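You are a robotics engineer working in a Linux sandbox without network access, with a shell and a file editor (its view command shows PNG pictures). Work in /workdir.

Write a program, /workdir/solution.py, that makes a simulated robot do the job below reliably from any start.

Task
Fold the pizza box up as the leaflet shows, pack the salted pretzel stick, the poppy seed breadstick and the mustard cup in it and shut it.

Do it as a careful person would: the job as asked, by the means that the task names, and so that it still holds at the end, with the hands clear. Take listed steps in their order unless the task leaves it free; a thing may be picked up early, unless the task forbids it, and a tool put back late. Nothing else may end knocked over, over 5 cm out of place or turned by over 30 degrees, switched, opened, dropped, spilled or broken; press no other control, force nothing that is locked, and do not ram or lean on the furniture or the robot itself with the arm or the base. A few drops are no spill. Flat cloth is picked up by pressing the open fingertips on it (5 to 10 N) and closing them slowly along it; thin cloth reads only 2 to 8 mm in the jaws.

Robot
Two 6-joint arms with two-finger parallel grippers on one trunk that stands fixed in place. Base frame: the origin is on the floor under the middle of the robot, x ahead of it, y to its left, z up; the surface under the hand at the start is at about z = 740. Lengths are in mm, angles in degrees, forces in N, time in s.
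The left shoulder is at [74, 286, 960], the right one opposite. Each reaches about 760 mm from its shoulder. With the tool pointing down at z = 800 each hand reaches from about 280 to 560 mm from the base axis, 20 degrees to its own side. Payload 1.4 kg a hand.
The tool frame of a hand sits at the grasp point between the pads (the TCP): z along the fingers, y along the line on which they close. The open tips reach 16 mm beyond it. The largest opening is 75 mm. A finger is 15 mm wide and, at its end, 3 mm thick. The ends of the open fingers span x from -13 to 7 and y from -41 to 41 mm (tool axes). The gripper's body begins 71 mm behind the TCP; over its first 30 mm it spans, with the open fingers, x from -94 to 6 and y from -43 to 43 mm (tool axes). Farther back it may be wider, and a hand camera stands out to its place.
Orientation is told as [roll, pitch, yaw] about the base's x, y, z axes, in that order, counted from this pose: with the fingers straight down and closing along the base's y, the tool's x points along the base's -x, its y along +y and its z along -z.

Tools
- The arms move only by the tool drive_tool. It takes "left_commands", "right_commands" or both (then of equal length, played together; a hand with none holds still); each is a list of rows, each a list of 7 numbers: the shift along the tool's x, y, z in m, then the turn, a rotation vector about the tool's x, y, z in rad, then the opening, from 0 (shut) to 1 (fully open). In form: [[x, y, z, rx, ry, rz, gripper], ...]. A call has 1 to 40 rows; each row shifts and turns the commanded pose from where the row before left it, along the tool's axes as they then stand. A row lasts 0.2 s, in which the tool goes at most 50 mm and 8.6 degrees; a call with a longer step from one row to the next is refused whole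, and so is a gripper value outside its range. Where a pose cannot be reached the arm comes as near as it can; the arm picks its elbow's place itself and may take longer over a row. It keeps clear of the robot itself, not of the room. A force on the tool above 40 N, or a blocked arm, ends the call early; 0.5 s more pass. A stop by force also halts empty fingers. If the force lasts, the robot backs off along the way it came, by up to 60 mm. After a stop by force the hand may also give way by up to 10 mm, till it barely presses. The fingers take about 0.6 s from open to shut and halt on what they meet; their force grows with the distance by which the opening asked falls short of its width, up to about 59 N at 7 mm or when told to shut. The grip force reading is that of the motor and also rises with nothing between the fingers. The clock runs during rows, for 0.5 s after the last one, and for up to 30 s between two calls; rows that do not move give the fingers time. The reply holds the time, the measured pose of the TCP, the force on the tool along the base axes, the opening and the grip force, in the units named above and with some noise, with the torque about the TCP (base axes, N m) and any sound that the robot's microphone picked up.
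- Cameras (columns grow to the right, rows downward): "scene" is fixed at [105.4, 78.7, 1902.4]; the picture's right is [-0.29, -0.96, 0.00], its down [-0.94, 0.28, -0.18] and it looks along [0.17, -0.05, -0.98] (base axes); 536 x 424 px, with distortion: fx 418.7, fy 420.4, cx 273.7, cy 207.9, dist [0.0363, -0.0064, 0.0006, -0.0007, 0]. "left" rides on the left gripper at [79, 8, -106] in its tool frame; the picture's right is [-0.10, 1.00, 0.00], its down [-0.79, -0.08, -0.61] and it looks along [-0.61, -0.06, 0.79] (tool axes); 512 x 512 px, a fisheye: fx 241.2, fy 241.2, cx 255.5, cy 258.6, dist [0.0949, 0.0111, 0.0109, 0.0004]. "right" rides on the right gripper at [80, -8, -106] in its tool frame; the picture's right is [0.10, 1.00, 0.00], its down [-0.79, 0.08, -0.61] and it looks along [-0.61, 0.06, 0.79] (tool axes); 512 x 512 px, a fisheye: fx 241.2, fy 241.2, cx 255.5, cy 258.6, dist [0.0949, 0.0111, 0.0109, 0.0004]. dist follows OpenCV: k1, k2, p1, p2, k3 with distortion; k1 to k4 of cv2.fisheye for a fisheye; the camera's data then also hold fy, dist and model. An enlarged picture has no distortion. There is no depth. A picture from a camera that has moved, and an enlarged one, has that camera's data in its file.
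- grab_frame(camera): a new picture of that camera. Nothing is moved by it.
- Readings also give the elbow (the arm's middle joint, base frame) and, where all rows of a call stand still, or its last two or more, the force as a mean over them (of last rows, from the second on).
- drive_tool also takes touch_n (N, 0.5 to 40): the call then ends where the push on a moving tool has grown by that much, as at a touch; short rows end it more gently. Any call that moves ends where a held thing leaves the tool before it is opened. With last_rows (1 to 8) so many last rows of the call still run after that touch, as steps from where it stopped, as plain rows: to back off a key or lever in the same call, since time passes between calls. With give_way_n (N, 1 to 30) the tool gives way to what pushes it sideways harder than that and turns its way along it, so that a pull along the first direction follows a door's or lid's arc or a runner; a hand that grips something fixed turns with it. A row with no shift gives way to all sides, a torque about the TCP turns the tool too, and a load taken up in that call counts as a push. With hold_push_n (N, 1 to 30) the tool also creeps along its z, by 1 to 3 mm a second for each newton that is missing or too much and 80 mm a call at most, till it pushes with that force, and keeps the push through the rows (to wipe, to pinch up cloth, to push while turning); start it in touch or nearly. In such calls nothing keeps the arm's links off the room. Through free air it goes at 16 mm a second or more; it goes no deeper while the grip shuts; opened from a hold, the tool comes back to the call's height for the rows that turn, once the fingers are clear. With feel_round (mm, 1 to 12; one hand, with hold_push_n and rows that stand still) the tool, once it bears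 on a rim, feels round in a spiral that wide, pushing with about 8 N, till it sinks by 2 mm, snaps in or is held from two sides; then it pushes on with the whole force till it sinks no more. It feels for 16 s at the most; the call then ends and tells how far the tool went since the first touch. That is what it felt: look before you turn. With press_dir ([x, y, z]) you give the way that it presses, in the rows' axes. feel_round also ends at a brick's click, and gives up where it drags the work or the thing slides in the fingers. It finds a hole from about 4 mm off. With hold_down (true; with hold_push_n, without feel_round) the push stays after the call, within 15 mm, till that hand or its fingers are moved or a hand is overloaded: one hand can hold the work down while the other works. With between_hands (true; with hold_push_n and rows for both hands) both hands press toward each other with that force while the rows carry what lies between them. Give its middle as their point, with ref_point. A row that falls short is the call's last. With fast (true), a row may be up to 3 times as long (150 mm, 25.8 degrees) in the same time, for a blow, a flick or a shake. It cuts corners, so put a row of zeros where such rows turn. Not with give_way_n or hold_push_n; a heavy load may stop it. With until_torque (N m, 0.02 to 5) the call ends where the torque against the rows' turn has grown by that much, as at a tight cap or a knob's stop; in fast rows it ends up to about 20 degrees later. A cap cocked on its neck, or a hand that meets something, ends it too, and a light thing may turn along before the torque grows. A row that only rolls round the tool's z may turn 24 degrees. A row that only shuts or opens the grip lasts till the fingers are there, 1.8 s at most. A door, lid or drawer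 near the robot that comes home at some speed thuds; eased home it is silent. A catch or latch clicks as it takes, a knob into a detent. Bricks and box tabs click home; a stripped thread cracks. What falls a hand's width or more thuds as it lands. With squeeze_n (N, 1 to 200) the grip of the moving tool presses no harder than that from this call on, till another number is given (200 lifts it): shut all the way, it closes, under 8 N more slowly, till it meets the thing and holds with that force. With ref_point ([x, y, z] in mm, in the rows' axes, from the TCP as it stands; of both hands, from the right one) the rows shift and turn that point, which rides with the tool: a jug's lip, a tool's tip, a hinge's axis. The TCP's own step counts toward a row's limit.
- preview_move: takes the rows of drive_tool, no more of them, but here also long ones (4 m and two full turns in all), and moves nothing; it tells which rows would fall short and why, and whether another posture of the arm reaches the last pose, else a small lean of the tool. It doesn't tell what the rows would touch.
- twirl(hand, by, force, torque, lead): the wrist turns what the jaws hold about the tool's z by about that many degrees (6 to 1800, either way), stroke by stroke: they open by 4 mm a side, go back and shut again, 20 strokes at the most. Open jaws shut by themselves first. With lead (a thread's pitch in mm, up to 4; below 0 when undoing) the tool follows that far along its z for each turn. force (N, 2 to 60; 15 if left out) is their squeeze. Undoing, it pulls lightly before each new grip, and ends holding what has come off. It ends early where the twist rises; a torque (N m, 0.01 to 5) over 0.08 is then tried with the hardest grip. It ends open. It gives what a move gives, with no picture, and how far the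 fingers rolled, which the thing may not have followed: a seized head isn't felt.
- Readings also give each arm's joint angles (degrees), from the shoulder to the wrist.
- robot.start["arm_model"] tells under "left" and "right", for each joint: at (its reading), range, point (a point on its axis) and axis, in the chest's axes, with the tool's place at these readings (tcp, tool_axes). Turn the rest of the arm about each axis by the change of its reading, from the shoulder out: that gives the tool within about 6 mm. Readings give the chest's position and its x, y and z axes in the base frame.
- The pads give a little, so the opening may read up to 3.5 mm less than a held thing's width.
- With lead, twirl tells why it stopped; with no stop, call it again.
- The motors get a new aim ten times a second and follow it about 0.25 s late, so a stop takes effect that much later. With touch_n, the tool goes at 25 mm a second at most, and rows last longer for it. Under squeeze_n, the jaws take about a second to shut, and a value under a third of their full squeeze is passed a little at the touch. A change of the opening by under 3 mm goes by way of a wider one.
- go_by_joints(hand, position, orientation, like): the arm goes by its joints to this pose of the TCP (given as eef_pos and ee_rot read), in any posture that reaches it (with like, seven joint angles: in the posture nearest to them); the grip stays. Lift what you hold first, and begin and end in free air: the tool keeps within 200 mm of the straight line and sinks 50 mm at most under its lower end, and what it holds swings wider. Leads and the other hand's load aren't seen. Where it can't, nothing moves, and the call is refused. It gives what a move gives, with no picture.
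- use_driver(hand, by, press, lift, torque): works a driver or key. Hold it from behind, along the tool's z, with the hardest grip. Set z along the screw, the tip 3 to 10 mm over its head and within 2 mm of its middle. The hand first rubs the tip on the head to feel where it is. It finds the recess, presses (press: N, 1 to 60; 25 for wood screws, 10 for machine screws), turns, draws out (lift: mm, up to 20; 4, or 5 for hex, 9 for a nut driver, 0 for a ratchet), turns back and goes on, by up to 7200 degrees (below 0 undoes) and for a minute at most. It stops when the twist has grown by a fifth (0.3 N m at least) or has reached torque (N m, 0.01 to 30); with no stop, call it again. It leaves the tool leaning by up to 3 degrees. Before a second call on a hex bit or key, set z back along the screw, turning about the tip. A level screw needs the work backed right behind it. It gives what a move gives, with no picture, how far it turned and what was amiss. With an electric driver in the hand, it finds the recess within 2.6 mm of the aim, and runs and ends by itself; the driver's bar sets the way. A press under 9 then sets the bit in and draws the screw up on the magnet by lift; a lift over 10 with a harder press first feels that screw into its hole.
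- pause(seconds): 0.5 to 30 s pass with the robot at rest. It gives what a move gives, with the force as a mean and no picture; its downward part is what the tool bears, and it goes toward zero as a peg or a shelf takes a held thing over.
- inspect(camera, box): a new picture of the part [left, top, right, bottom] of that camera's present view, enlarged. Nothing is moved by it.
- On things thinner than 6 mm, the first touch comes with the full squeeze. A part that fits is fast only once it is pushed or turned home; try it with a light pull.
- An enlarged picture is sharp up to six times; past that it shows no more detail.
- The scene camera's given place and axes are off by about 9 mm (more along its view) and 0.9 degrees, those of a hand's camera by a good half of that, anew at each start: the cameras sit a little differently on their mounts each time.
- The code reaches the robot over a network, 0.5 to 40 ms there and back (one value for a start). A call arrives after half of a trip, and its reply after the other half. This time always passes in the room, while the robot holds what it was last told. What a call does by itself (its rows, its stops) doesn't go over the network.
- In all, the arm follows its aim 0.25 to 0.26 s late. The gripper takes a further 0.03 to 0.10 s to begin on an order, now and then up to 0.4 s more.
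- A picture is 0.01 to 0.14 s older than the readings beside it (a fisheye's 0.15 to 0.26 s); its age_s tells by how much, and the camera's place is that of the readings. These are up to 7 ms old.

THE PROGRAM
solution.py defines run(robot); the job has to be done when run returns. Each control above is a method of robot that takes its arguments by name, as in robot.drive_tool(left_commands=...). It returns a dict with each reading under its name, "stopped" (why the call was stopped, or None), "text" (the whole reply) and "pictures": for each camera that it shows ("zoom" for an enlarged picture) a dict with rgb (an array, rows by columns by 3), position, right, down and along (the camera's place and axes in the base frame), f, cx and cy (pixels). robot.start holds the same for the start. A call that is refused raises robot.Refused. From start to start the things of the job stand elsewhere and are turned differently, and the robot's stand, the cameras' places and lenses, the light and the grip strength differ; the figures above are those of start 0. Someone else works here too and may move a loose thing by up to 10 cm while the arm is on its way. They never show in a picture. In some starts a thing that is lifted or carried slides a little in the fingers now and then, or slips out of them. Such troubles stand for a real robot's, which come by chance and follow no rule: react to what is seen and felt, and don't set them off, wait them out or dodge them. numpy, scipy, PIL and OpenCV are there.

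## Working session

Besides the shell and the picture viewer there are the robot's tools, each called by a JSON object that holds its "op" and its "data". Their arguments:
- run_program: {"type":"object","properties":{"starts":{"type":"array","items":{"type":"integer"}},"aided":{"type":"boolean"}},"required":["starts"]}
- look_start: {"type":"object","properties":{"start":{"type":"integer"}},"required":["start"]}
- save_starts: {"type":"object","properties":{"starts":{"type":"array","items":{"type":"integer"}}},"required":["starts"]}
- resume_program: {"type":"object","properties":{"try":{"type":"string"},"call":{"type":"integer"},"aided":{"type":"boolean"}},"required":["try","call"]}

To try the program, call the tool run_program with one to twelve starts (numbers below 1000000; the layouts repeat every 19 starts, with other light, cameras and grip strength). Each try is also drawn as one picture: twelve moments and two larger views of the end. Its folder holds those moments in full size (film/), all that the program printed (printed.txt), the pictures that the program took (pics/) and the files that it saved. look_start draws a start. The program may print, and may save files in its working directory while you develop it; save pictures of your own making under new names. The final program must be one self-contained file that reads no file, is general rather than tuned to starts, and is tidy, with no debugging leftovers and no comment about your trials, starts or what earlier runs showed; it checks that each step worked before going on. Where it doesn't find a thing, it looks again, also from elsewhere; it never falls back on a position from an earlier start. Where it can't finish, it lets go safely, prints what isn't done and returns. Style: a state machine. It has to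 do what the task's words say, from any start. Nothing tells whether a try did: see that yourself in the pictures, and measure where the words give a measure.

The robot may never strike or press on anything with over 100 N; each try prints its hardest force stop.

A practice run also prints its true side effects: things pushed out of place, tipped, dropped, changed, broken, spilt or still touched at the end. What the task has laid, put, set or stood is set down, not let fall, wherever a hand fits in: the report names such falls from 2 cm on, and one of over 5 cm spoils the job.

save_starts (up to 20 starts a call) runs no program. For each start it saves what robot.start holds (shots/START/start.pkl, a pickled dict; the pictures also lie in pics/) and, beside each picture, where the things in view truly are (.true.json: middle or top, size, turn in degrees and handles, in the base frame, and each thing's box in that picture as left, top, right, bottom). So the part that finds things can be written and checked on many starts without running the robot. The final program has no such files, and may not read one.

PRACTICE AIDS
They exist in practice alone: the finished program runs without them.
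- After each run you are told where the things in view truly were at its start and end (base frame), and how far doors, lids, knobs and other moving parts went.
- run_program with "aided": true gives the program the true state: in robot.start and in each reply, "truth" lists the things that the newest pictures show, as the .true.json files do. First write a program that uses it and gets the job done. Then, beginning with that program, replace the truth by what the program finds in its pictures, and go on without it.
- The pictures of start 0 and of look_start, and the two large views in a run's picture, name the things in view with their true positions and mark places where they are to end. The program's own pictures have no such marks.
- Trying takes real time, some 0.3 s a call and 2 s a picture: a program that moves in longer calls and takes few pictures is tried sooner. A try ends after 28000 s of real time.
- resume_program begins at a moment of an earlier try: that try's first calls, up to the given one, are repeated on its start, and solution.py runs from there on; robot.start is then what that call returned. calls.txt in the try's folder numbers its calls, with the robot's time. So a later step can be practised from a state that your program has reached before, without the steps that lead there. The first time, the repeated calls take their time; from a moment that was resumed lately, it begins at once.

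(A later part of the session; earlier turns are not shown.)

```bash
cd /workdir && ls -la . src dev && cat src/a_base.py
```

```text
.:
total 1804
drwxr-xr-x  9 agent agent    4096 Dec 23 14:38 .
drwxr-xr-x 22 root  root     4096 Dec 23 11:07 ..
drwxr-xr-x  2 agent agent    4096 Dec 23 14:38 dev
-rw-r--r--  1 agent agent      92 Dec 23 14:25 e.py
-rw-r--r--  1 agent agent    1929 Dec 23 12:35 e_pinch.py
-rw-r--r--  1 agent agent      24 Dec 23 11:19 last.sh
-rw-r--r--  1 agent agent 1713554 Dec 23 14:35 m.png
-rw-r--r--  1 agent agent     100 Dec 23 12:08 mk.sh
-rw-r--r--  1 agent agent     539 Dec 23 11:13 mont.py
drwxr-xr-x  4 agent agent    4096 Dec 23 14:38 old
drwxr-xr-x  2 agent agent    4096 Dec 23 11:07 pics
-rw-r--r--  1 agent agent     106 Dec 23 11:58 rs.sh
drwxr-xr-x 83 agent agent    4096 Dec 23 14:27 runs
drwxr-xr-x 21 agent agent    4096 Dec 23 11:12 shots
-rw-r--r--  1 agent agent   49229 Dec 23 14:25 solution.py
drwxr-xr-x  2 agent agent    4096 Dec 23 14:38 src
drwxr-xr-x  3 agent agent    4096 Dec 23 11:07 start0
-rw-r--r--  1 agent agent     395 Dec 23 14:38 t.py
-rw-r--r--  1 agent agent    2022 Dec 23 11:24 t2.py

dev:
total 124540
drwxr-xr-x 2 agent agent     4096 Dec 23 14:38 .
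drwxr-xr-x 9 agent agent     4096 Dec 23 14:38 ..
-rw-r--r-- 1 agent agent     1621 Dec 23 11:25 CAL.pkl
-rw-r--r-- 1 agent agent     1285 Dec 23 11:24 arm1.py
-rw-r--r-- 1 agent agent      678 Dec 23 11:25 cal12.py
-rw-r--r-- 1 agent agent     3546 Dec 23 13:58 exp.py
-rw-r--r-- 1 agent agent 41923103 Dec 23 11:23 fit12.pkl
-rw-r--r-- 1 agent agent 41816388 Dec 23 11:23 fit18.pkl
-rw-r--r-- 1 agent agent 41681183 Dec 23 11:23 fit4.pkl
-rw-r--r-- 1 agent agent      754 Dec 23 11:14 lib0.py
-rw-r--r-- 1 agent agent     4325 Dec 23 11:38 lib1.py
-rw-r--r-- 1 agent agent     2001 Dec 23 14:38 off.py
-rw-r--r-- 1 agent agent     2022 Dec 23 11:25 offline_cal.py
-rw-r--r-- 1 agent agent    15550 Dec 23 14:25 prims.py
-rw-r--r-- 1 agent agent    15550 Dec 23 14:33 prims_079.py
-rw-r--r-- 1 agent agent     8317 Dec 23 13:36 prims_inner_first.py
-rw-r--r-- 1 agent agent  1984921 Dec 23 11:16 rect.png
-rw-r--r-- 1 agent agent     1460 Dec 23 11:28 rig2.py
-rw-r--r-- 1 agent agent     4982 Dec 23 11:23 vis1.py

src:
total 44
drwxr-xr-x 2 agent agent  4096 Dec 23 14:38 .
drwxr-xr-x 9 agent agent  4096 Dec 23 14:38 ..
-rw-r--r-- 1 agent agent  1844 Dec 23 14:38 a_base.py
-rw-r--r-- 1 agent agent 10050 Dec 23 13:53 b_motion.py
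-rw-r--r-- 1 agent agent  6346 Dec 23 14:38 c_box.py
-rw-r--r-- 1 agent agent 11116 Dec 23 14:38 d_sight.py
"""Folds a pizza box from its flat blank, packs two bread sticks and a mustard cup and shuts it."""
import re
from collections import namedtuple
from copy import copy
from itertools import product

import cv2
import numpy as np
from scipy.optimize import least_squares
from scipy.spatial.transform import Rotation

X, Y, Z = np.eye(3)
ZERO = np.zeros(3)
HANDS = ('left', 'right')
TABLE = 740.0


class Upset(Exception):
    """A move did not run as planned."""


class GiveUp(Exception):
    """A step cannot be finished."""


# ---------------------------------------------------------------- geometry

def vec(*values):
    return np.array(values, float)


def norm(v):
    return float(np.linalg.norm(v))


def unit(v):
    return np.asarray(v, float) / norm(v)


def sind(a):
    return np.sin(np.radians(a))


def cosd(a):
    return np.cos(np.radians(a))


def atand(y, x):
    return np.degrees(np.arctan2(y, x))


def wrap(a, period=360.0):
    return (a + period / 2) % period - period / 2


def cross(a, b):
    return vec(a[1] * b[2] - a[2] * b[1], a[2] * b[0] - a[0] * b[2], a[0] * b[1] - a[1] * b[0])


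def rx(a):
    c, s = cosd(a), sind(a)
    return np.array([[1, 0, 0], [0, c, -s], [0, s, c]])


def ry(a):
    c, s = cosd(a), sind(a)
    return np.array([[c, 0, s], [0, 1, 0], [-s, 0, c]])


def rz(a):
    c, s = cosd(a), sind(a)
    return np.array([[c, -s, 0], [s, c, 0], [0, 0, 1]])


def turn(w):
    """Matrix of a rotation vector in degrees."""
    return cv2.Rodrigues(np.radians(np.asarray(w, float)))[0]


def turn_of(R):
    """Rotation vector of a matrix, in degrees."""
    return np.degrees(Rotation.from_matrix(R).as_rotvec())


def axes(z, x):
    """Tool axes with the fingers along z and the camera toward x."""
    z = unit(z)
    x = unit(x - z * (z @ x))
    return np.column_stack([x, cross(z, x), z])
```

```bash
cd /workdir && cat src/b_motion.py
```

```text
# ---------------------------------------------------------------- arms

SHOULDER = {'left': vec(60, 300, 960), 'right': vec(60, -300, 960)}
STIFFNESS = np.radians([80, 80, 80, 10, 10, 10])   # N m per degree
FRICTION_LAG = vec(.2, .48, .4, .3, .32, .28)      # degrees
FLEX = vec(.05, .05, .05, .45, .7, .5)             # degrees per N m that the readings miss
JOINT_LIMIT = vec(150, 150, 150, 88.5, 88.5, 118)
MAX_LEAD = 115                                     # mm by which a command may lie beyond the tool
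TIP = 15.5
OPEN = 75.0
FREE = 34                                          # mm per row in free air

# Where the TCP truly is to be, the opening, the force that the tool point `at` is to exert,
# and how many mm a row may cover on the way there.
Goal = namedtuple('Goal', 'p R opening force at step', defaults=(ZERO, ZERO, 30))


def chain(hand, q):
    """TCP, tool axes and the (point, axis) of each joint."""
    p, R = SHOULDER[hand], rz(q[0])
    joints = [(p, Z)]
    for link, angle in ((vec(20, 0, 0), q[1]), (vec(0, 0, 264), q[2]), (vec(-60, 0, 245), q[3])):
        p = p + R @ link
        joints.append((p, R[:, 1]))
        R = R @ ry(angle)
    p = p + R[:, 2] * 73.9
    joints.append((p, -R[:, 0]))
    R = R @ rx(-q[4])
    joints.append((p, -R[:, 2]))
    R = R @ rz(-q[5])
    return p + R @ vec(44, 0, 166.7), R, joints


def solve_joints(hand, p, R):
    """Joint angles for a pose, and the room left to the nearest limit (about degrees)."""
    wrist = p - R @ vec(44, 0, 166.7) - SHOULDER[hand]
    q1 = atand(wrist[1], wrist[0])
    out, across, z = vec(cosd(q1), sind(q1), 0), vec(-sind(q1), cosd(q1), 0), R[:, 2]
    link = unit(z - across * (across @ z))
    reach = wrist - 73.9 * link - 20 * out
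    bend = np.degrees(np.arccos(np.clip((reach @ reach - 264 ** 2 - 252.2 ** 2) / (528 * 252.2), -1, .99)))
    q2 = atand(reach @ out, reach[2]) - atand(252.2 * sind(bend), 264 + 252.2 * cosd(bend))
    q3 = bend + 13.78
    side = cross(link, across)
    q = vec(q1, q2, q3, atand(link @ out, link[2]) % 360 - q2 - q3, np.degrees(np.arcsin(across @ z)),
            atand(cross(side, R[:, 0]) @ z, -side @ R[:, 0]))
    return q, min((513 - norm(reach)) / 3, *(JOINT_LIMIT - abs(q)))


def jacobian(joints, point):
    """Joint torques (N m) per newton at a point."""
    return np.array([cross(axis, point - origin) for origin, axis in joints]) / 1000


def true_pose(hand, cal, q):
    """Tool pose at joint readings q; cal holds joint offsets, sag and the shoulder's error."""
    _, R, joints = chain(hand, q)
    at = [origin for origin, _ in joints]
    masses = (((at[1] + at[2]) / 2, 1.4), ((at[2] + at[3]) / 2, 1.0),
              ((at[3] + at[4]) / 2 + joints[4][1] * 40, .45), (at[4] + R[:, 2] * 50, 1.0))
    q = q + cal[:6]
    for i in range(1, 5):
        lever = sum(m * (c - at[i]) for c, m in masses[i - 1:])
        q[i] += cal[5 + i] * cross(lever, joints[i][1])[2] * .00981
    p, R, _ = chain(hand, q)
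    base = turn(cal[13:16])
    return base @ (p - SHOULDER[hand]) + SHOULDER[hand] + cal[10:13], base @ R


def blend(a, b, t):
    R = a.R @ turn(turn_of(a.R.T @ b.R) * t)
    return Goal(a.p + (b.p - a.p) * t, R, a.opening + (b.opening - a.opening) * t,
                a.force + (b.force - a.force) * t, a.at + (b.at - a.at) * t)


class Arm:
    """Turns true goals into commands, allowing for the soft joints and their friction."""

    def __init__(self, hand, reply):
        self.hand = hand
        self.cal = np.zeros(22)
        self.read(reply)
        self.resync(self.width)

    def read(self, reply):
        R = Rotation.from_euler('xyz', reply[self.hand + '_ee_rot'], degrees=True).as_matrix()
        self.reading = vec(*reply[self.hand + '_eef_pos']), R * vec(-1, 1, -1)
        self.q = solve_joints(self.hand, *self.reading)[0]
        self.width = reply[self.hand + '_grip_width']

    def resync(self, opening):
        self.command = self.reading
        self.q_command = self.q
        self.q_wanted = self.q
        self.heading = np.zeros(6)
        self.goal = Goal(*true_pose(self.hand, self.cal, self.q), opening)

    def load(self):
        """Joint torques by which the arm presses on something."""
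        return STIFFNESS * (self.q_command - FRICTION_LAG * self.heading - self.q)

    def pose(self):
        return true_pose(self.hand, self.cal, self.q - FLEX * self.load())

    def point(self, at=vec(1, 0, TIP)):
        p, R = self.pose()
        return p + R @ at

    def push(self, at=vec(1, 0, TIP)):
        """Force that a point of the tool exerts."""
        p, R, joints = chain(self.hand, self.q)
        weight = 1 / (STIFFNESS * FRICTION_LAG + .08)
        return np.linalg.lstsq(jacobian(joints, p + R @ at) * weight[:, None], self.load() * weight, rcond=None)[0]

    def aim(self, goal):
        """Joint command for a goal, and its room to the limits."""
        p, R = goal.p, goal.R
        q, room = solve_joints(self.hand, p, R)
        for _ in range(2):
            p_true, R_true = true_pose(self.hand, self.cal, q)
            p_read, R_read, _ = chain(self.hand, q)
            q, room = solve_joints(self.hand, p + p_read - p_true, R @ R_true.T @ R_read)
        p, R, joints = chain(self.hand, q)
        J = jacobian(joints, p + R @ goal.at)
        lead = (1 / STIFFNESS + FLEX) * (J @ goal.force)
        q = q + lead * min(1, MAX_LEAD / (norm(J.T @ np.radians(lead)) * 1000 + 1e-6))
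        return np.clip(q, -JOINT_LIMIT, JOINT_LIMIT), min(room, q[2] - 22, *(JOINT_LIMIT - abs(q)))

    def path(self, goals):
        """(joints, opening) for each row of a way through the goals: straight, or by the joints in free air."""
        rows = []
        for goal in goals:
            start = self.goal
            (first, _), (last, room) = self.aim(start), self.aim(goal)
            if room < -3:
                raise Upset(f'the {self.hand} hand cannot reach {goal.p.round()} {last.round()}')
            count = int(np.ceil(max(norm(goal.p - start.p) / goal.step, norm(turn_of(start.R.T @ goal.R)) / 7,
                                    norm(goal.force - start.force) / 7, 1e-6,
                                    abs(last - first).max() / 8 * (goal.step == FREE))))
            for t in np.arange(1, count + 1) / count:
                between = blend(start, goal, t)
                rows.append((first + (last - first) * t if goal.step == FREE else self.aim(between)[0], between.opening))
            self.goal = goal
        return rows

    def commands(self, q, opening):
        """Commanded poses, one for each row, that take the arm to these joint angles."""
        self.heading = np.clip(self.heading + (q - self.q_wanted) / .3, -1, 1)
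        self.q_wanted = q
        start, self.q_command = self.q_command, q + FRICTION_LAG * self.heading
        (p0, R0, _), (p, R, _) = chain(self.hand, start), chain(self.hand, self.q_command)
        count = int(max(norm(p - p0) / 40, norm(turn_of(R0.T @ R)) / 8.2)) + 1
        count += count > 1
        return [Goal(*chain(self.hand, start + (self.q_command - start) * (i + 1) / count)[:2], opening)
                for i in range(count)]

    def rows(self, commands):
        rows, (p0, R0) = [], self.command
        for p, R, opening, *_ in commands:
            rows.append([*(R0.T @ (p - p0) / 1000).tolist(), *np.radians(turn_of(R0.T @ R)).tolist(),
                         float(np.clip(opening / OPEN, 0, 1))])
            p0, R0 = p, R
        return rows


class Body:
    """Both arms behind one way of moving."""

    def __init__(self, robot):
        self.robot = robot
        self.reply = robot.start
        self.arms = {hand: Arm(hand, robot.start) for hand in HANDS}

    def take(self, reply):
        self.reply = reply
        for arm in self.arms.values():
            arm.read(reply)

    def move(self, ways, **options):
        """Moves arms through their goals together."""
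        return self.play({arm: arm.path(goals) for arm, goals in ways.items()}, **options)

    def play(self, paths, **options):
        length = max(map(len, paths.values()))
        self.heard = ''
        index = 0
        while index < length:
            batch = {arm: [] for arm in paths}
            size = 0
            while index < length and size < 30:
                for arm, path in paths.items():
                    batch[arm] += arm.commands(*path[min(index, len(path) - 1)])
                size = max(map(len, batch.values()))
                for commands in batch.values():
                    commands += commands[-1:] * (size - len(commands))
                index += 1
            self.take(self.robot.drive_tool(**self.cleared(batch), **options))
            for arm, commands in batch.items():
                arm.command = commands[-1][:2]
                arm.q_command = solve_joints(arm.hand, *arm.command)[0]
            text = self.reply['text']
            self.heard += text
            odd=[l for l in text.split('\n') if not l.startswith(('time','left_','right_','chest','left joints','right joints','stops so'))]
            if odd: print('!!',self.reply['time'],str(odd)[:230])
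            if self.reply['stopped'] or 'hand out' in text:
                raise Upset(self.reply['stopped'] or 'a pose was out of reach')

    def cleared(self, batch):
        """Rows for these commands; those that a push would lead into the trunk are moved off it."""
        for _ in range(9):
            rows = {arm.hand + '_commands': arm.rows(commands) for arm, commands in batch.items()}
            text = self.robot.preview_move(**rows)['text']
            short = re.search(r'(left|right) hand would fall short: row ([\d, ]+) \(row \d+: ([^;]*)', text)
            if not short:
                if _: print('shifted',_*5)
                return rows
            if 'body' not in short[3]:
                break
            commands = batch[self.arms[short[1]]]
            for i in map(int, short[2].split(',')):
                commands[i - 1] = commands[i - 1]._replace(p=commands[i - 1].p + 5 * X)
        raise Upset(text)
```

```bash
cd /workdir && cat src/c_box.py src/d_sight.py
```

```text
# ---------------------------------------------------------------- the blank

def mirrored(polygon):
    return [(-u, v) for u, v in polygon][::-1]


def symmetric(half):
    return half + mirrored(half)


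# Box frame: u across the blank and away from the robot, v toward the lid, z up from the table.
Panel = namedtuple('Panel', 'parent pivot out outline')
SIDE = [(96.5, -99.5), (148, -99.5), (148, 99.5), (96.5, 99.5)]
FRONT_EAR = [(99.5, -159), (135, -159), (146, -138), (146, -98.2), (99.5, -98.2)]
BACK_EAR = [(100.5, 98.2), (146, 98.2), (146, 137), (136, 157), (100.5, 157)]
WING = [(92.2, 158.5), (101, 161), (110, 166.5), (119, 176), (126.5, 187), (136, 206), (136, 323), (92.2, 340)]
PANELS = {
    'base': Panel(None, ZERO, Y, symmetric([(96.5, -101.5), (96.5, 101.5)])),
    'far side': Panel('base', 96.5 * X, X, SIDE),
    'near side': Panel('base', -96.5 * X, -X, mirrored(SIDE)),
    'far front ear': Panel('far side', -98.2 * Y, -Y, FRONT_EAR),
    'near front ear': Panel('near side', -98.2 * Y, -Y, mirrored(FRONT_EAR)),
    'far back ear': Panel('far side', 98.2 * Y, Y, BACK_EAR),
    'near back ear': Panel('near side', 98.2 * Y, Y, mirrored(BACK_EAR)),
    'front wall': Panel('base', -101.5 * Y, -Y, symmetric([(98, -152.7), (98, -101.5)])),
    'wall top': Panel('front wall', -152.7 * Y, -Y, symmetric([(94.5, -159.6), (94.5, -152.7)])),
    'inner wall': Panel('wall top', -159.6 * Y, -Y,
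                        symmetric([(36, -210), (39, -213), (68, -213), (71, -210), (91, -210), (94, -159.6)])),
    'back wall': Panel('base', 101.5 * Y, Y, symmetric([(97, 101.5), (97, 152.5)])),
    'lid': Panel('back wall', 152.5 * Y, Y, symmetric([(92.2, 152.5), (92.2, 345.5)])),
    'far wing': Panel('lid', 92.2 * X, X, WING),
    'near wing': Panel('lid', -92.2 * X, -X, mirrored(WING)),
    'flap': Panel('lid', 345.5 * Y, Y, symmetric([(88, 345.5), (75.5, 390)])),
}


class Box:
    """Pose of the blank on the table and the angle of each crease."""

    def __init__(self, x, y, yaw, angles=None):
        self.pose = vec(x, y, yaw)
        self.angles = dict(angles or dict.fromkeys(PANELS, 0.0))
        self.origin = vec(x, y, TABLE)
        self.lid_side = 1 if cosd(yaw) > 0 else -1
        self.axes = rz(yaw) * vec(self.lid_side, 1, 1)

    def moved(self, change):
        return Box(*(self.pose + change), self.angles)

    def folded(self, angles):
        box = copy(self)
        box.angles = {**self.angles, **angles}
        return box

    def tipped(self, angle, lift=0.0):
        """The same box, tipped up about its front crease."""
        box = copy(self)
        pivot = PANELS['front wall'].pivot + 1.5 * Z
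        box.origin = self.world(pivot - rx(angle) @ pivot + lift * Z)
        box.axes = self.axes @ rx(angle)
        return box

    def frames(self):
        """For each panel, the rotation and shift that take it from the flat blank to its place in the box frame."""
        frames = {}
        for name, panel in PANELS.items():
            R, t = frames.get(panel.parent, (np.eye(3), 1.5 * Z))
            fold = turn(cross(panel.out, Z) * self.angles[name])
            frames[name] = R @ fold, t + R @ (panel.pivot - fold @ panel.pivot)
        return frames

    def place(self, flat, owner):
        """Where points of the flat blank are in the box frame; owner numbers their panels."""
        R, t = map(np.array, zip(*self.frames().values()))
        return np.einsum('nij,...nj->...ni', R[owner], flat) + t[owner]

    def hinge(self, name, along=0.0):
        """A point of a crease, the way to the panel's free edge, and the way in which it folds."""
        panel = PANELS[name]
        R, t = self.frames()[name]
        return R @ (panel.pivot + along * abs(cross(panel.out, Z))) + t, R @ panel.out, R[:, 2]

    def world(self, point):
        return self.origin + np.asarray(point) @ self.axes.T

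    def local(self, point):
        return (point - self.origin) @ self.axes

    def goal(self, point, fingers, camera, width, pad=None, depth=0.0, force=ZERO, opening=None, step=30):
        """Goal that puts a fingertip at a point; pad picks the finger on that side, depth a place up its pad."""
        R = axes(self.axes @ fingers, self.axes @ camera)
        at = vec(1, 0 if pad is None else np.sign(R[:, 1] @ self.axes @ pad) * width / 2, TIP - depth)
        return Goal(self.world(point) - R @ at, R, width if opening is None else opening, self.axes @ force, at, step)


def draw_blank():
    """Map of the flat blank with the number of the panel at each millimetre."""
    chart = np.full((620, 320), -1, np.int16)
    for number, panel in enumerate(PANELS.values()):
        cv2.fillPoly(chart, [np.int32((np.array(panel.outline) + (160, 220)) * 16)], number, shift=4)
    return chart


def panel_at(flat, chart=draw_blank()):
    return chart[np.clip(flat[..., 1] + 220.5, 0, 619).astype(int), np.clip(flat[..., 0] + 160.5, 0, 319).astype(int)]


def trace_rims():
    """Points all round each panel, the way out of the panel there, and the panel's number."""
    rows = []
    for number, panel in enumerate(PANELS.values()):
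        corners = [vec(*corner, 0) for corner in panel.outline]
        for a, b in zip(corners, corners[1:] + corners[:1]):
            count = max(1, round(norm(b - a) / 6))
            rows += [(a + (b - a) * (i + .5) / count, cross(unit(b - a), Z), number) for i in range(count)]
    return map(np.array, zip(*rows))


RIM, RIM_OUT, RIM_PANEL = trace_rims()
RIM_NEIGHBOUR = np.where(panel_at(RIM + RIM_OUT * 1.1) < 0, -1, panel_at(RIM + RIM_OUT * 2))


def moving_with(names):
    """For each panel, whether it moves with one of these creases."""
    moves = {None: False}
    for name, panel in PANELS.items():
        moves[name] = name in names or moves[panel.parent]
    return np.array([moves[name] for name in PANELS])


def first_hit(box, eye, points):
    """At what share of the way from the eye to each point (box frame) the first panel lies."""
    nearest = np.full(points.shape[:-1], np.inf)
    for number, (R, t) in enumerate(box.frames().values()):
        start, way = (eye - t) @ R, (points - eye) @ R
        share = -start[2] / (way[..., 2] + 1e-9)
        hit = (share > 0) & (panel_at(start + way * share[..., None]) == number)
        nearest[hit] = np.minimum(nearest, share)[hit]
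    return nearest


# ---------------------------------------------------------------- seeing the box

def sample(layer, pixels):
    flat = pixels.reshape(-1, pixels.shape[-2], 2).astype('f4')
    values = cv2.remap(layer.astype('f4', copy=False), flat, None, cv2.INTER_LINEAR)
    return values.reshape(pixels.shape[:-1] + layer.shape[2:])


class View:
    """A picture, the place of its camera, and which of its pixels show card or table."""

    def __init__(self, picture):
        self.p = vec(*picture['position'])
        self.R = np.column_stack([picture['right'], picture['down'], picture['along']])
        self.f = vec(picture['f'], picture.get('fy', picture['f']))
        self.centre = vec(picture['cx'], picture['cy'])
        self.dist = picture.get('dist', np.zeros(4))
        self.fisheye = picture.get('model') == 'fisheye'
        self.image = cv2.GaussianBlur(picture['rgb'].astype('f4'), (0, 0), .7)
        red, green, blue = np.log(self.image + 4).transpose(2, 0, 1)
        self.redness, self.yellowness = red - green, green - blue
        self.warmth = self.image[..., 0] - .7 * self.image[..., 1]
        self.detail = cv2.GaussianBlur(np.hypot(*np.gradient(np.log(self.image[..., 0] + 15))), (0, 0), 1.0)
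        self.sort(self.image.max(2) > 18)

    def sort(self, seen):
        self.seen = seen
        self.card = np.float32(seen & (self.redness > .06) & (self.redness + self.yellowness > .4))
        self.table = np.float32(seen & (self.redness < -.15) & (self.yellowness > -.2))
        self.ground = np.maximum(self.table, (seen & (self.image[..., 1] > 75)) - self.card)
        self.vote = self.card - .5 * (self.table + self.ground)

    def hide_hand(self, p, R, width):
        """Leaves out the pixels that show the camera's own hand."""
        solids = [[(x, y, z) for x in (12, -40, -94) for y in (-56, 0, 56) for z in (-64, -100, -140)]]
        for side in (1, -1):
            finger = ((6, -1, 17), (6, 4, 17), (-5, -1, 17), (8, -1, -71), (8, 27, -62), (8, 24, -46), (-77, -1, -71))
            solids.append([(x, side * (y + width / 2), z) for x, y, z in finger])
        hand = np.zeros(self.seen.shape, np.uint8)
        for solid in solids:
            cv2.fillConvexPoly(hand, cv2.convexHull(np.int32(self.pixels(p + np.array(solid) @ R.T))), 1)
        self.sort(self.seen & (cv2.dilate(hand, np.ones((5, 5), np.uint8)) == 0))

    def moved(self, change):
        view = copy(self)
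        view.p, view.R = self.p + change[:3], turn(change[3:]) @ self.R
        return view

    def pixels(self, points):
        ray = (points - self.p) @ self.R
        off_axis = np.hypot(ray[..., 0], ray[..., 1]) + 1e-9
        angle = np.minimum(np.arctan2(off_axis, ray[..., 2]), 1.35 if self.fisheye else 1.0)
        radius, terms = (angle, self.dist[:4]) if self.fisheye else (np.tan(angle), self.dist[:2])
        radius = radius * np.polyval([*terms[::-1], 1], radius ** 2)
        return ray[..., :2] * (radius / off_axis)[..., None] * self.f + self.centre


# Rim points by number, the shift from each to the card's surface, their pixels, the way across the edge
# in the picture, and whether the edge has no card behind it.
Edges = namedtuple('Edges', 'index shift pixel across outer')


def expected_edges(view, box):
    """The edges that a box in this state would show."""
    eye = box.local(view.p)
    point, beyond, above = box.place(np.array([RIM, RIM + RIM_OUT, RIM + Z]), RIM_PANEL)
    out, normal = beyond - point, above - point
    aside = np.cross(np.cross(normal, out), point - eye)
    aside /= np.linalg.norm(aside, axis=1)[:, None]
    straight, one, other = first_hit(box, eye, np.array([point, point + 5 * aside, point - 5 * aside]))
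    outer = np.isinf(one) != np.isinf(other)
    aside[np.isfinite(one)] *= -1
    cut = RIM_NEIGHBOUR < 0
    bent = (RIM_NEIGHBOUR < RIM_PANEL) & (outer | (vec(*box.angles.values())[RIM_PANEL] > 30))
    shift = aside * (outer * np.where(cut, 1.5 * abs((aside * normal).sum(1)), 1.4))[:, None]
    pixel, ahead, past = view.pixels(box.world(point + shift + np.array([0 * out, np.cross(normal, out), aside])))
    across = (ahead - pixel)[:, ::-1] * (1, -1)
    across *= (np.sign((across * (past - pixel)).sum(1)) / (np.linalg.norm(across, axis=1) + 1e-9))[:, None]
    shown = (cut | bent) & (straight > .985) & (sample(view.seen, pixel) > .9)
    return Edges(np.flatnonzero(shown), shift[shown], pixel[shown], across[shown], outer[shown])


def find_edges(view, edges, reach):
    """Those of the expected edges that the picture shows within reach pixels, at the pixels where it does."""
    steps = np.arange(-reach - 6, reach + 6.1, .5)
    if not len(edges.index):
        return edges
    line = edges.pixel[:, None] + edges.across[:, None] * steps[:, None]
    card = sample(view.card, line)
    behind = np.where(edges.outer[:, None], sample(view.ground, line), card)
    slope = np.where(edges.outer[:, None], -np.gradient(sample(view.warmth, line), axis=1),
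                     .5 * abs(np.gradient(sample(view.image[..., 0], line), axis=1)))
    middle = np.arange(12, len(steps) - 12)
    suits = sum(card[:, middle - k] for k in range(4, 10)) * sum(behind[:, middle + k] for k in range(5, 11)) > 25
    strength = suits * slope[:, middle]
    best = (strength * np.exp(-.5 * (steps[middle] / reach) ** 2)).argmax(1)
    rows, near = np.arange(len(best)), middle[best][:, None] + np.arange(-4, 5)
    weight = slope[rows[:, None], near]
    weight = np.maximum(weight - .3 * weight.max(1)[:, None], 1e-9)
    offset = (weight * steps[near]).sum(1) / weight.sum(1)
    found = strength[rows, best] > 1.2
    return Edges(*(part[found] for part in edges._replace(pixel=edges.pixel + edges.across * offset[:, None])))


def edge_misses(view, box, edges):
    point = box.world(box.place(RIM[edges.index], RIM_PANEL[edges.index]) + edges.shift)
    return ((view.pixels(point) - edges.pixel) * edges.across).sum(1)


def settle(misses, weight, start, spread, scale):
    """A few robust Gauss-Newton steps; spread tells how far from zero each unknown is likely to be."""
    x = start
    for _ in range(3):
        miss = misses(x)
        J = np.column_stack([(misses(x + .01 * step) - miss) / .01 for step in np.eye(len(x))])
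        change = np.zeros(len(x))
        for _ in range(6):
            trust = weight / (1 + ((miss + J @ change) / scale) ** 2) / (2 * scale) ** 2
            change = -np.linalg.solve((J.T * trust) @ J + np.diag(spread ** -2.0),
                                      (J.T * trust) @ miss + x / spread ** 2)
        x = x + change
        if abs(change).max() < 1:
            break
    return x


def fit(box, views, reaches, creases=(), ignored=(), box_slack=(30, 30, 8), camera_slack=(.8, .2)):
    """Box and views, shifted and folded so that the edges agree; the ignored creases' panels do not count."""
    spread = np.r_[box_slack, [10] * len(creases), np.tile(np.repeat(camera_slack, 3), len(views))]
    counts = ~moving_with(ignored)[RIM_PANEL]

    def state(x):
        angles = {name: box.angles[name] + change for name, change in zip(creases, x[3:])}
        nudges = x[3 + len(creases):].reshape(-1, 6)
        return box.moved(x[:3]).folded(angles), [view.moved(nudge) for view, nudge in zip(views, nudges)]

    def misses(x):
        guess, cameras = state(x)
        return np.concatenate([edge_misses(view, guess, edges) for view, edges in zip(cameras, found)])

    unknowns = np.zeros(len(spread))
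    for reach in reaches:
        now, moved = state(unknowns)
        found = [find_edges(view, expected_edges(view, now), reach) for view in moved]
        inner = .05 * (len(creases) > 0 and reach < 7)
        weight = np.concatenate([np.where(edges.outer, 1, inner) * counts[edges.index] for edges in found])
        unknowns = settle(misses, weight, unknowns, spread, reach / 5)
    return state(unknowns)


def agreement(box, views, ignored=()):
    """Share of the box's outline, where not hidden, that the pictures confirm."""
    confirmed, visible = 0, 12
    for view in views:
        edges = expected_edges(view, box)
        edges = Edges(*(part[edges.outer & ~moving_with(ignored)[RIM_PANEL[edges.index]]] for part in edges))
        if len(edges.index):
            sides = edges.pixel + np.multiply.outer((-4, 4), edges.across)
            visible += (sample(view.card + view.ground, sides).min(0) > .5).sum()
            confirmed += (abs(edge_misses(view, box, find_edges(view, edges, 3))) < 2.5).sum()
    return confirmed / visible


def likeness(box, views, creases):
    """How well the panels that move with these creases cover card, spare the table and lie on edges."""
    score = 0.0
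    rim = box.world(box.place(RIM, RIM_PANEL))
    for view in views:
        pixels, cover = np.int32(view.pixels(rim) * 4), np.zeros(view.vote[::2, ::2].shape, np.uint8)
        for number in range(len(PANELS)):
            cv2.fillPoly(cover, [pixels[RIM_PANEL == number]], 1, shift=3)
        score += view.vote[::2, ::2][cover > 0].sum()
        edges = expected_edges(view, box)
        inner = edges.pixel[moving_with(creases)[RIM_PANEL[edges.index]] & (RIM_NEIGHBOUR[edges.index] < 0)]
        if len(inner):
            score += 40 * (np.minimum(sample(view.detail, inner), .15) - .04).sum()
    return score


def scan(box, views, choices):
    """The box with that mix of the given crease angles which looks most like the pictures."""
    mixes = (box.folded(dict(zip(choices, angles))) for angles in product(*choices.values()))
    return max(mixes, key=lambda mix: likeness(mix, views, choices))


def search(box, views, xs, ys, yaws, ignored=()):
    """The pose on a grid at which the box covers most card and has least card around it."""
    flat = np.mgrid[-140:141:28, -200:381:29, 0:1].reshape(3, -1).T.astype(float)
    flat = flat[(panel_at(flat) >= 0) & ~moving_with(ignored)[panel_at(flat)]]
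    inside = box.place(flat, panel_at(flat))
    around = box.place(RIM + 14 * RIM_OUT, RIM_PANEL)[::4]
    around = around[np.isinf(first_hit(box, 1e4 * Z, around)) & (around[:, 2] < 5)]
    signs = np.r_[np.ones(len(inside)), -.5 * np.ones(len(around))]
    shifts = np.array(list(product(xs, ys, [0])), float)
    poses = []
    for yaw in yaws:
        points = Box(0, 0, yaw).world(np.vstack([inside, around])) + shifts[:, None]
        score = sum(sample(view.vote, view.pixels(points)) for view in views) @ signs
        poses.append((score.max(), *shifts[score.argmax(), :2], yaw))
    return Box(*max(poses)[1:], box.angles)


def find_blank(view):
    """The flat blank in one picture, the camera's place as seen from it, and how sure that is."""
    finds = []
    for yaw in (0, 180):
        box = search(Box(0, 0, 0), [view], range(220, 620, 16), range(-320, 321, 16), range(yaw - 60, yaw + 61, 6))
        box = fit(box, [view], (20, 12))[0]
        finds.append((box, *locate_camera(box, view)))
    return max(finds, key=lambda find: find[2])


def locate_camera(box, view):
    views = fit(box, [view], (30, 20, 10, 5, 3, 3), box_slack=(1e-3,) * 3, camera_slack=(25, 5))[1]
    return views[0], agreement(box, views)
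```

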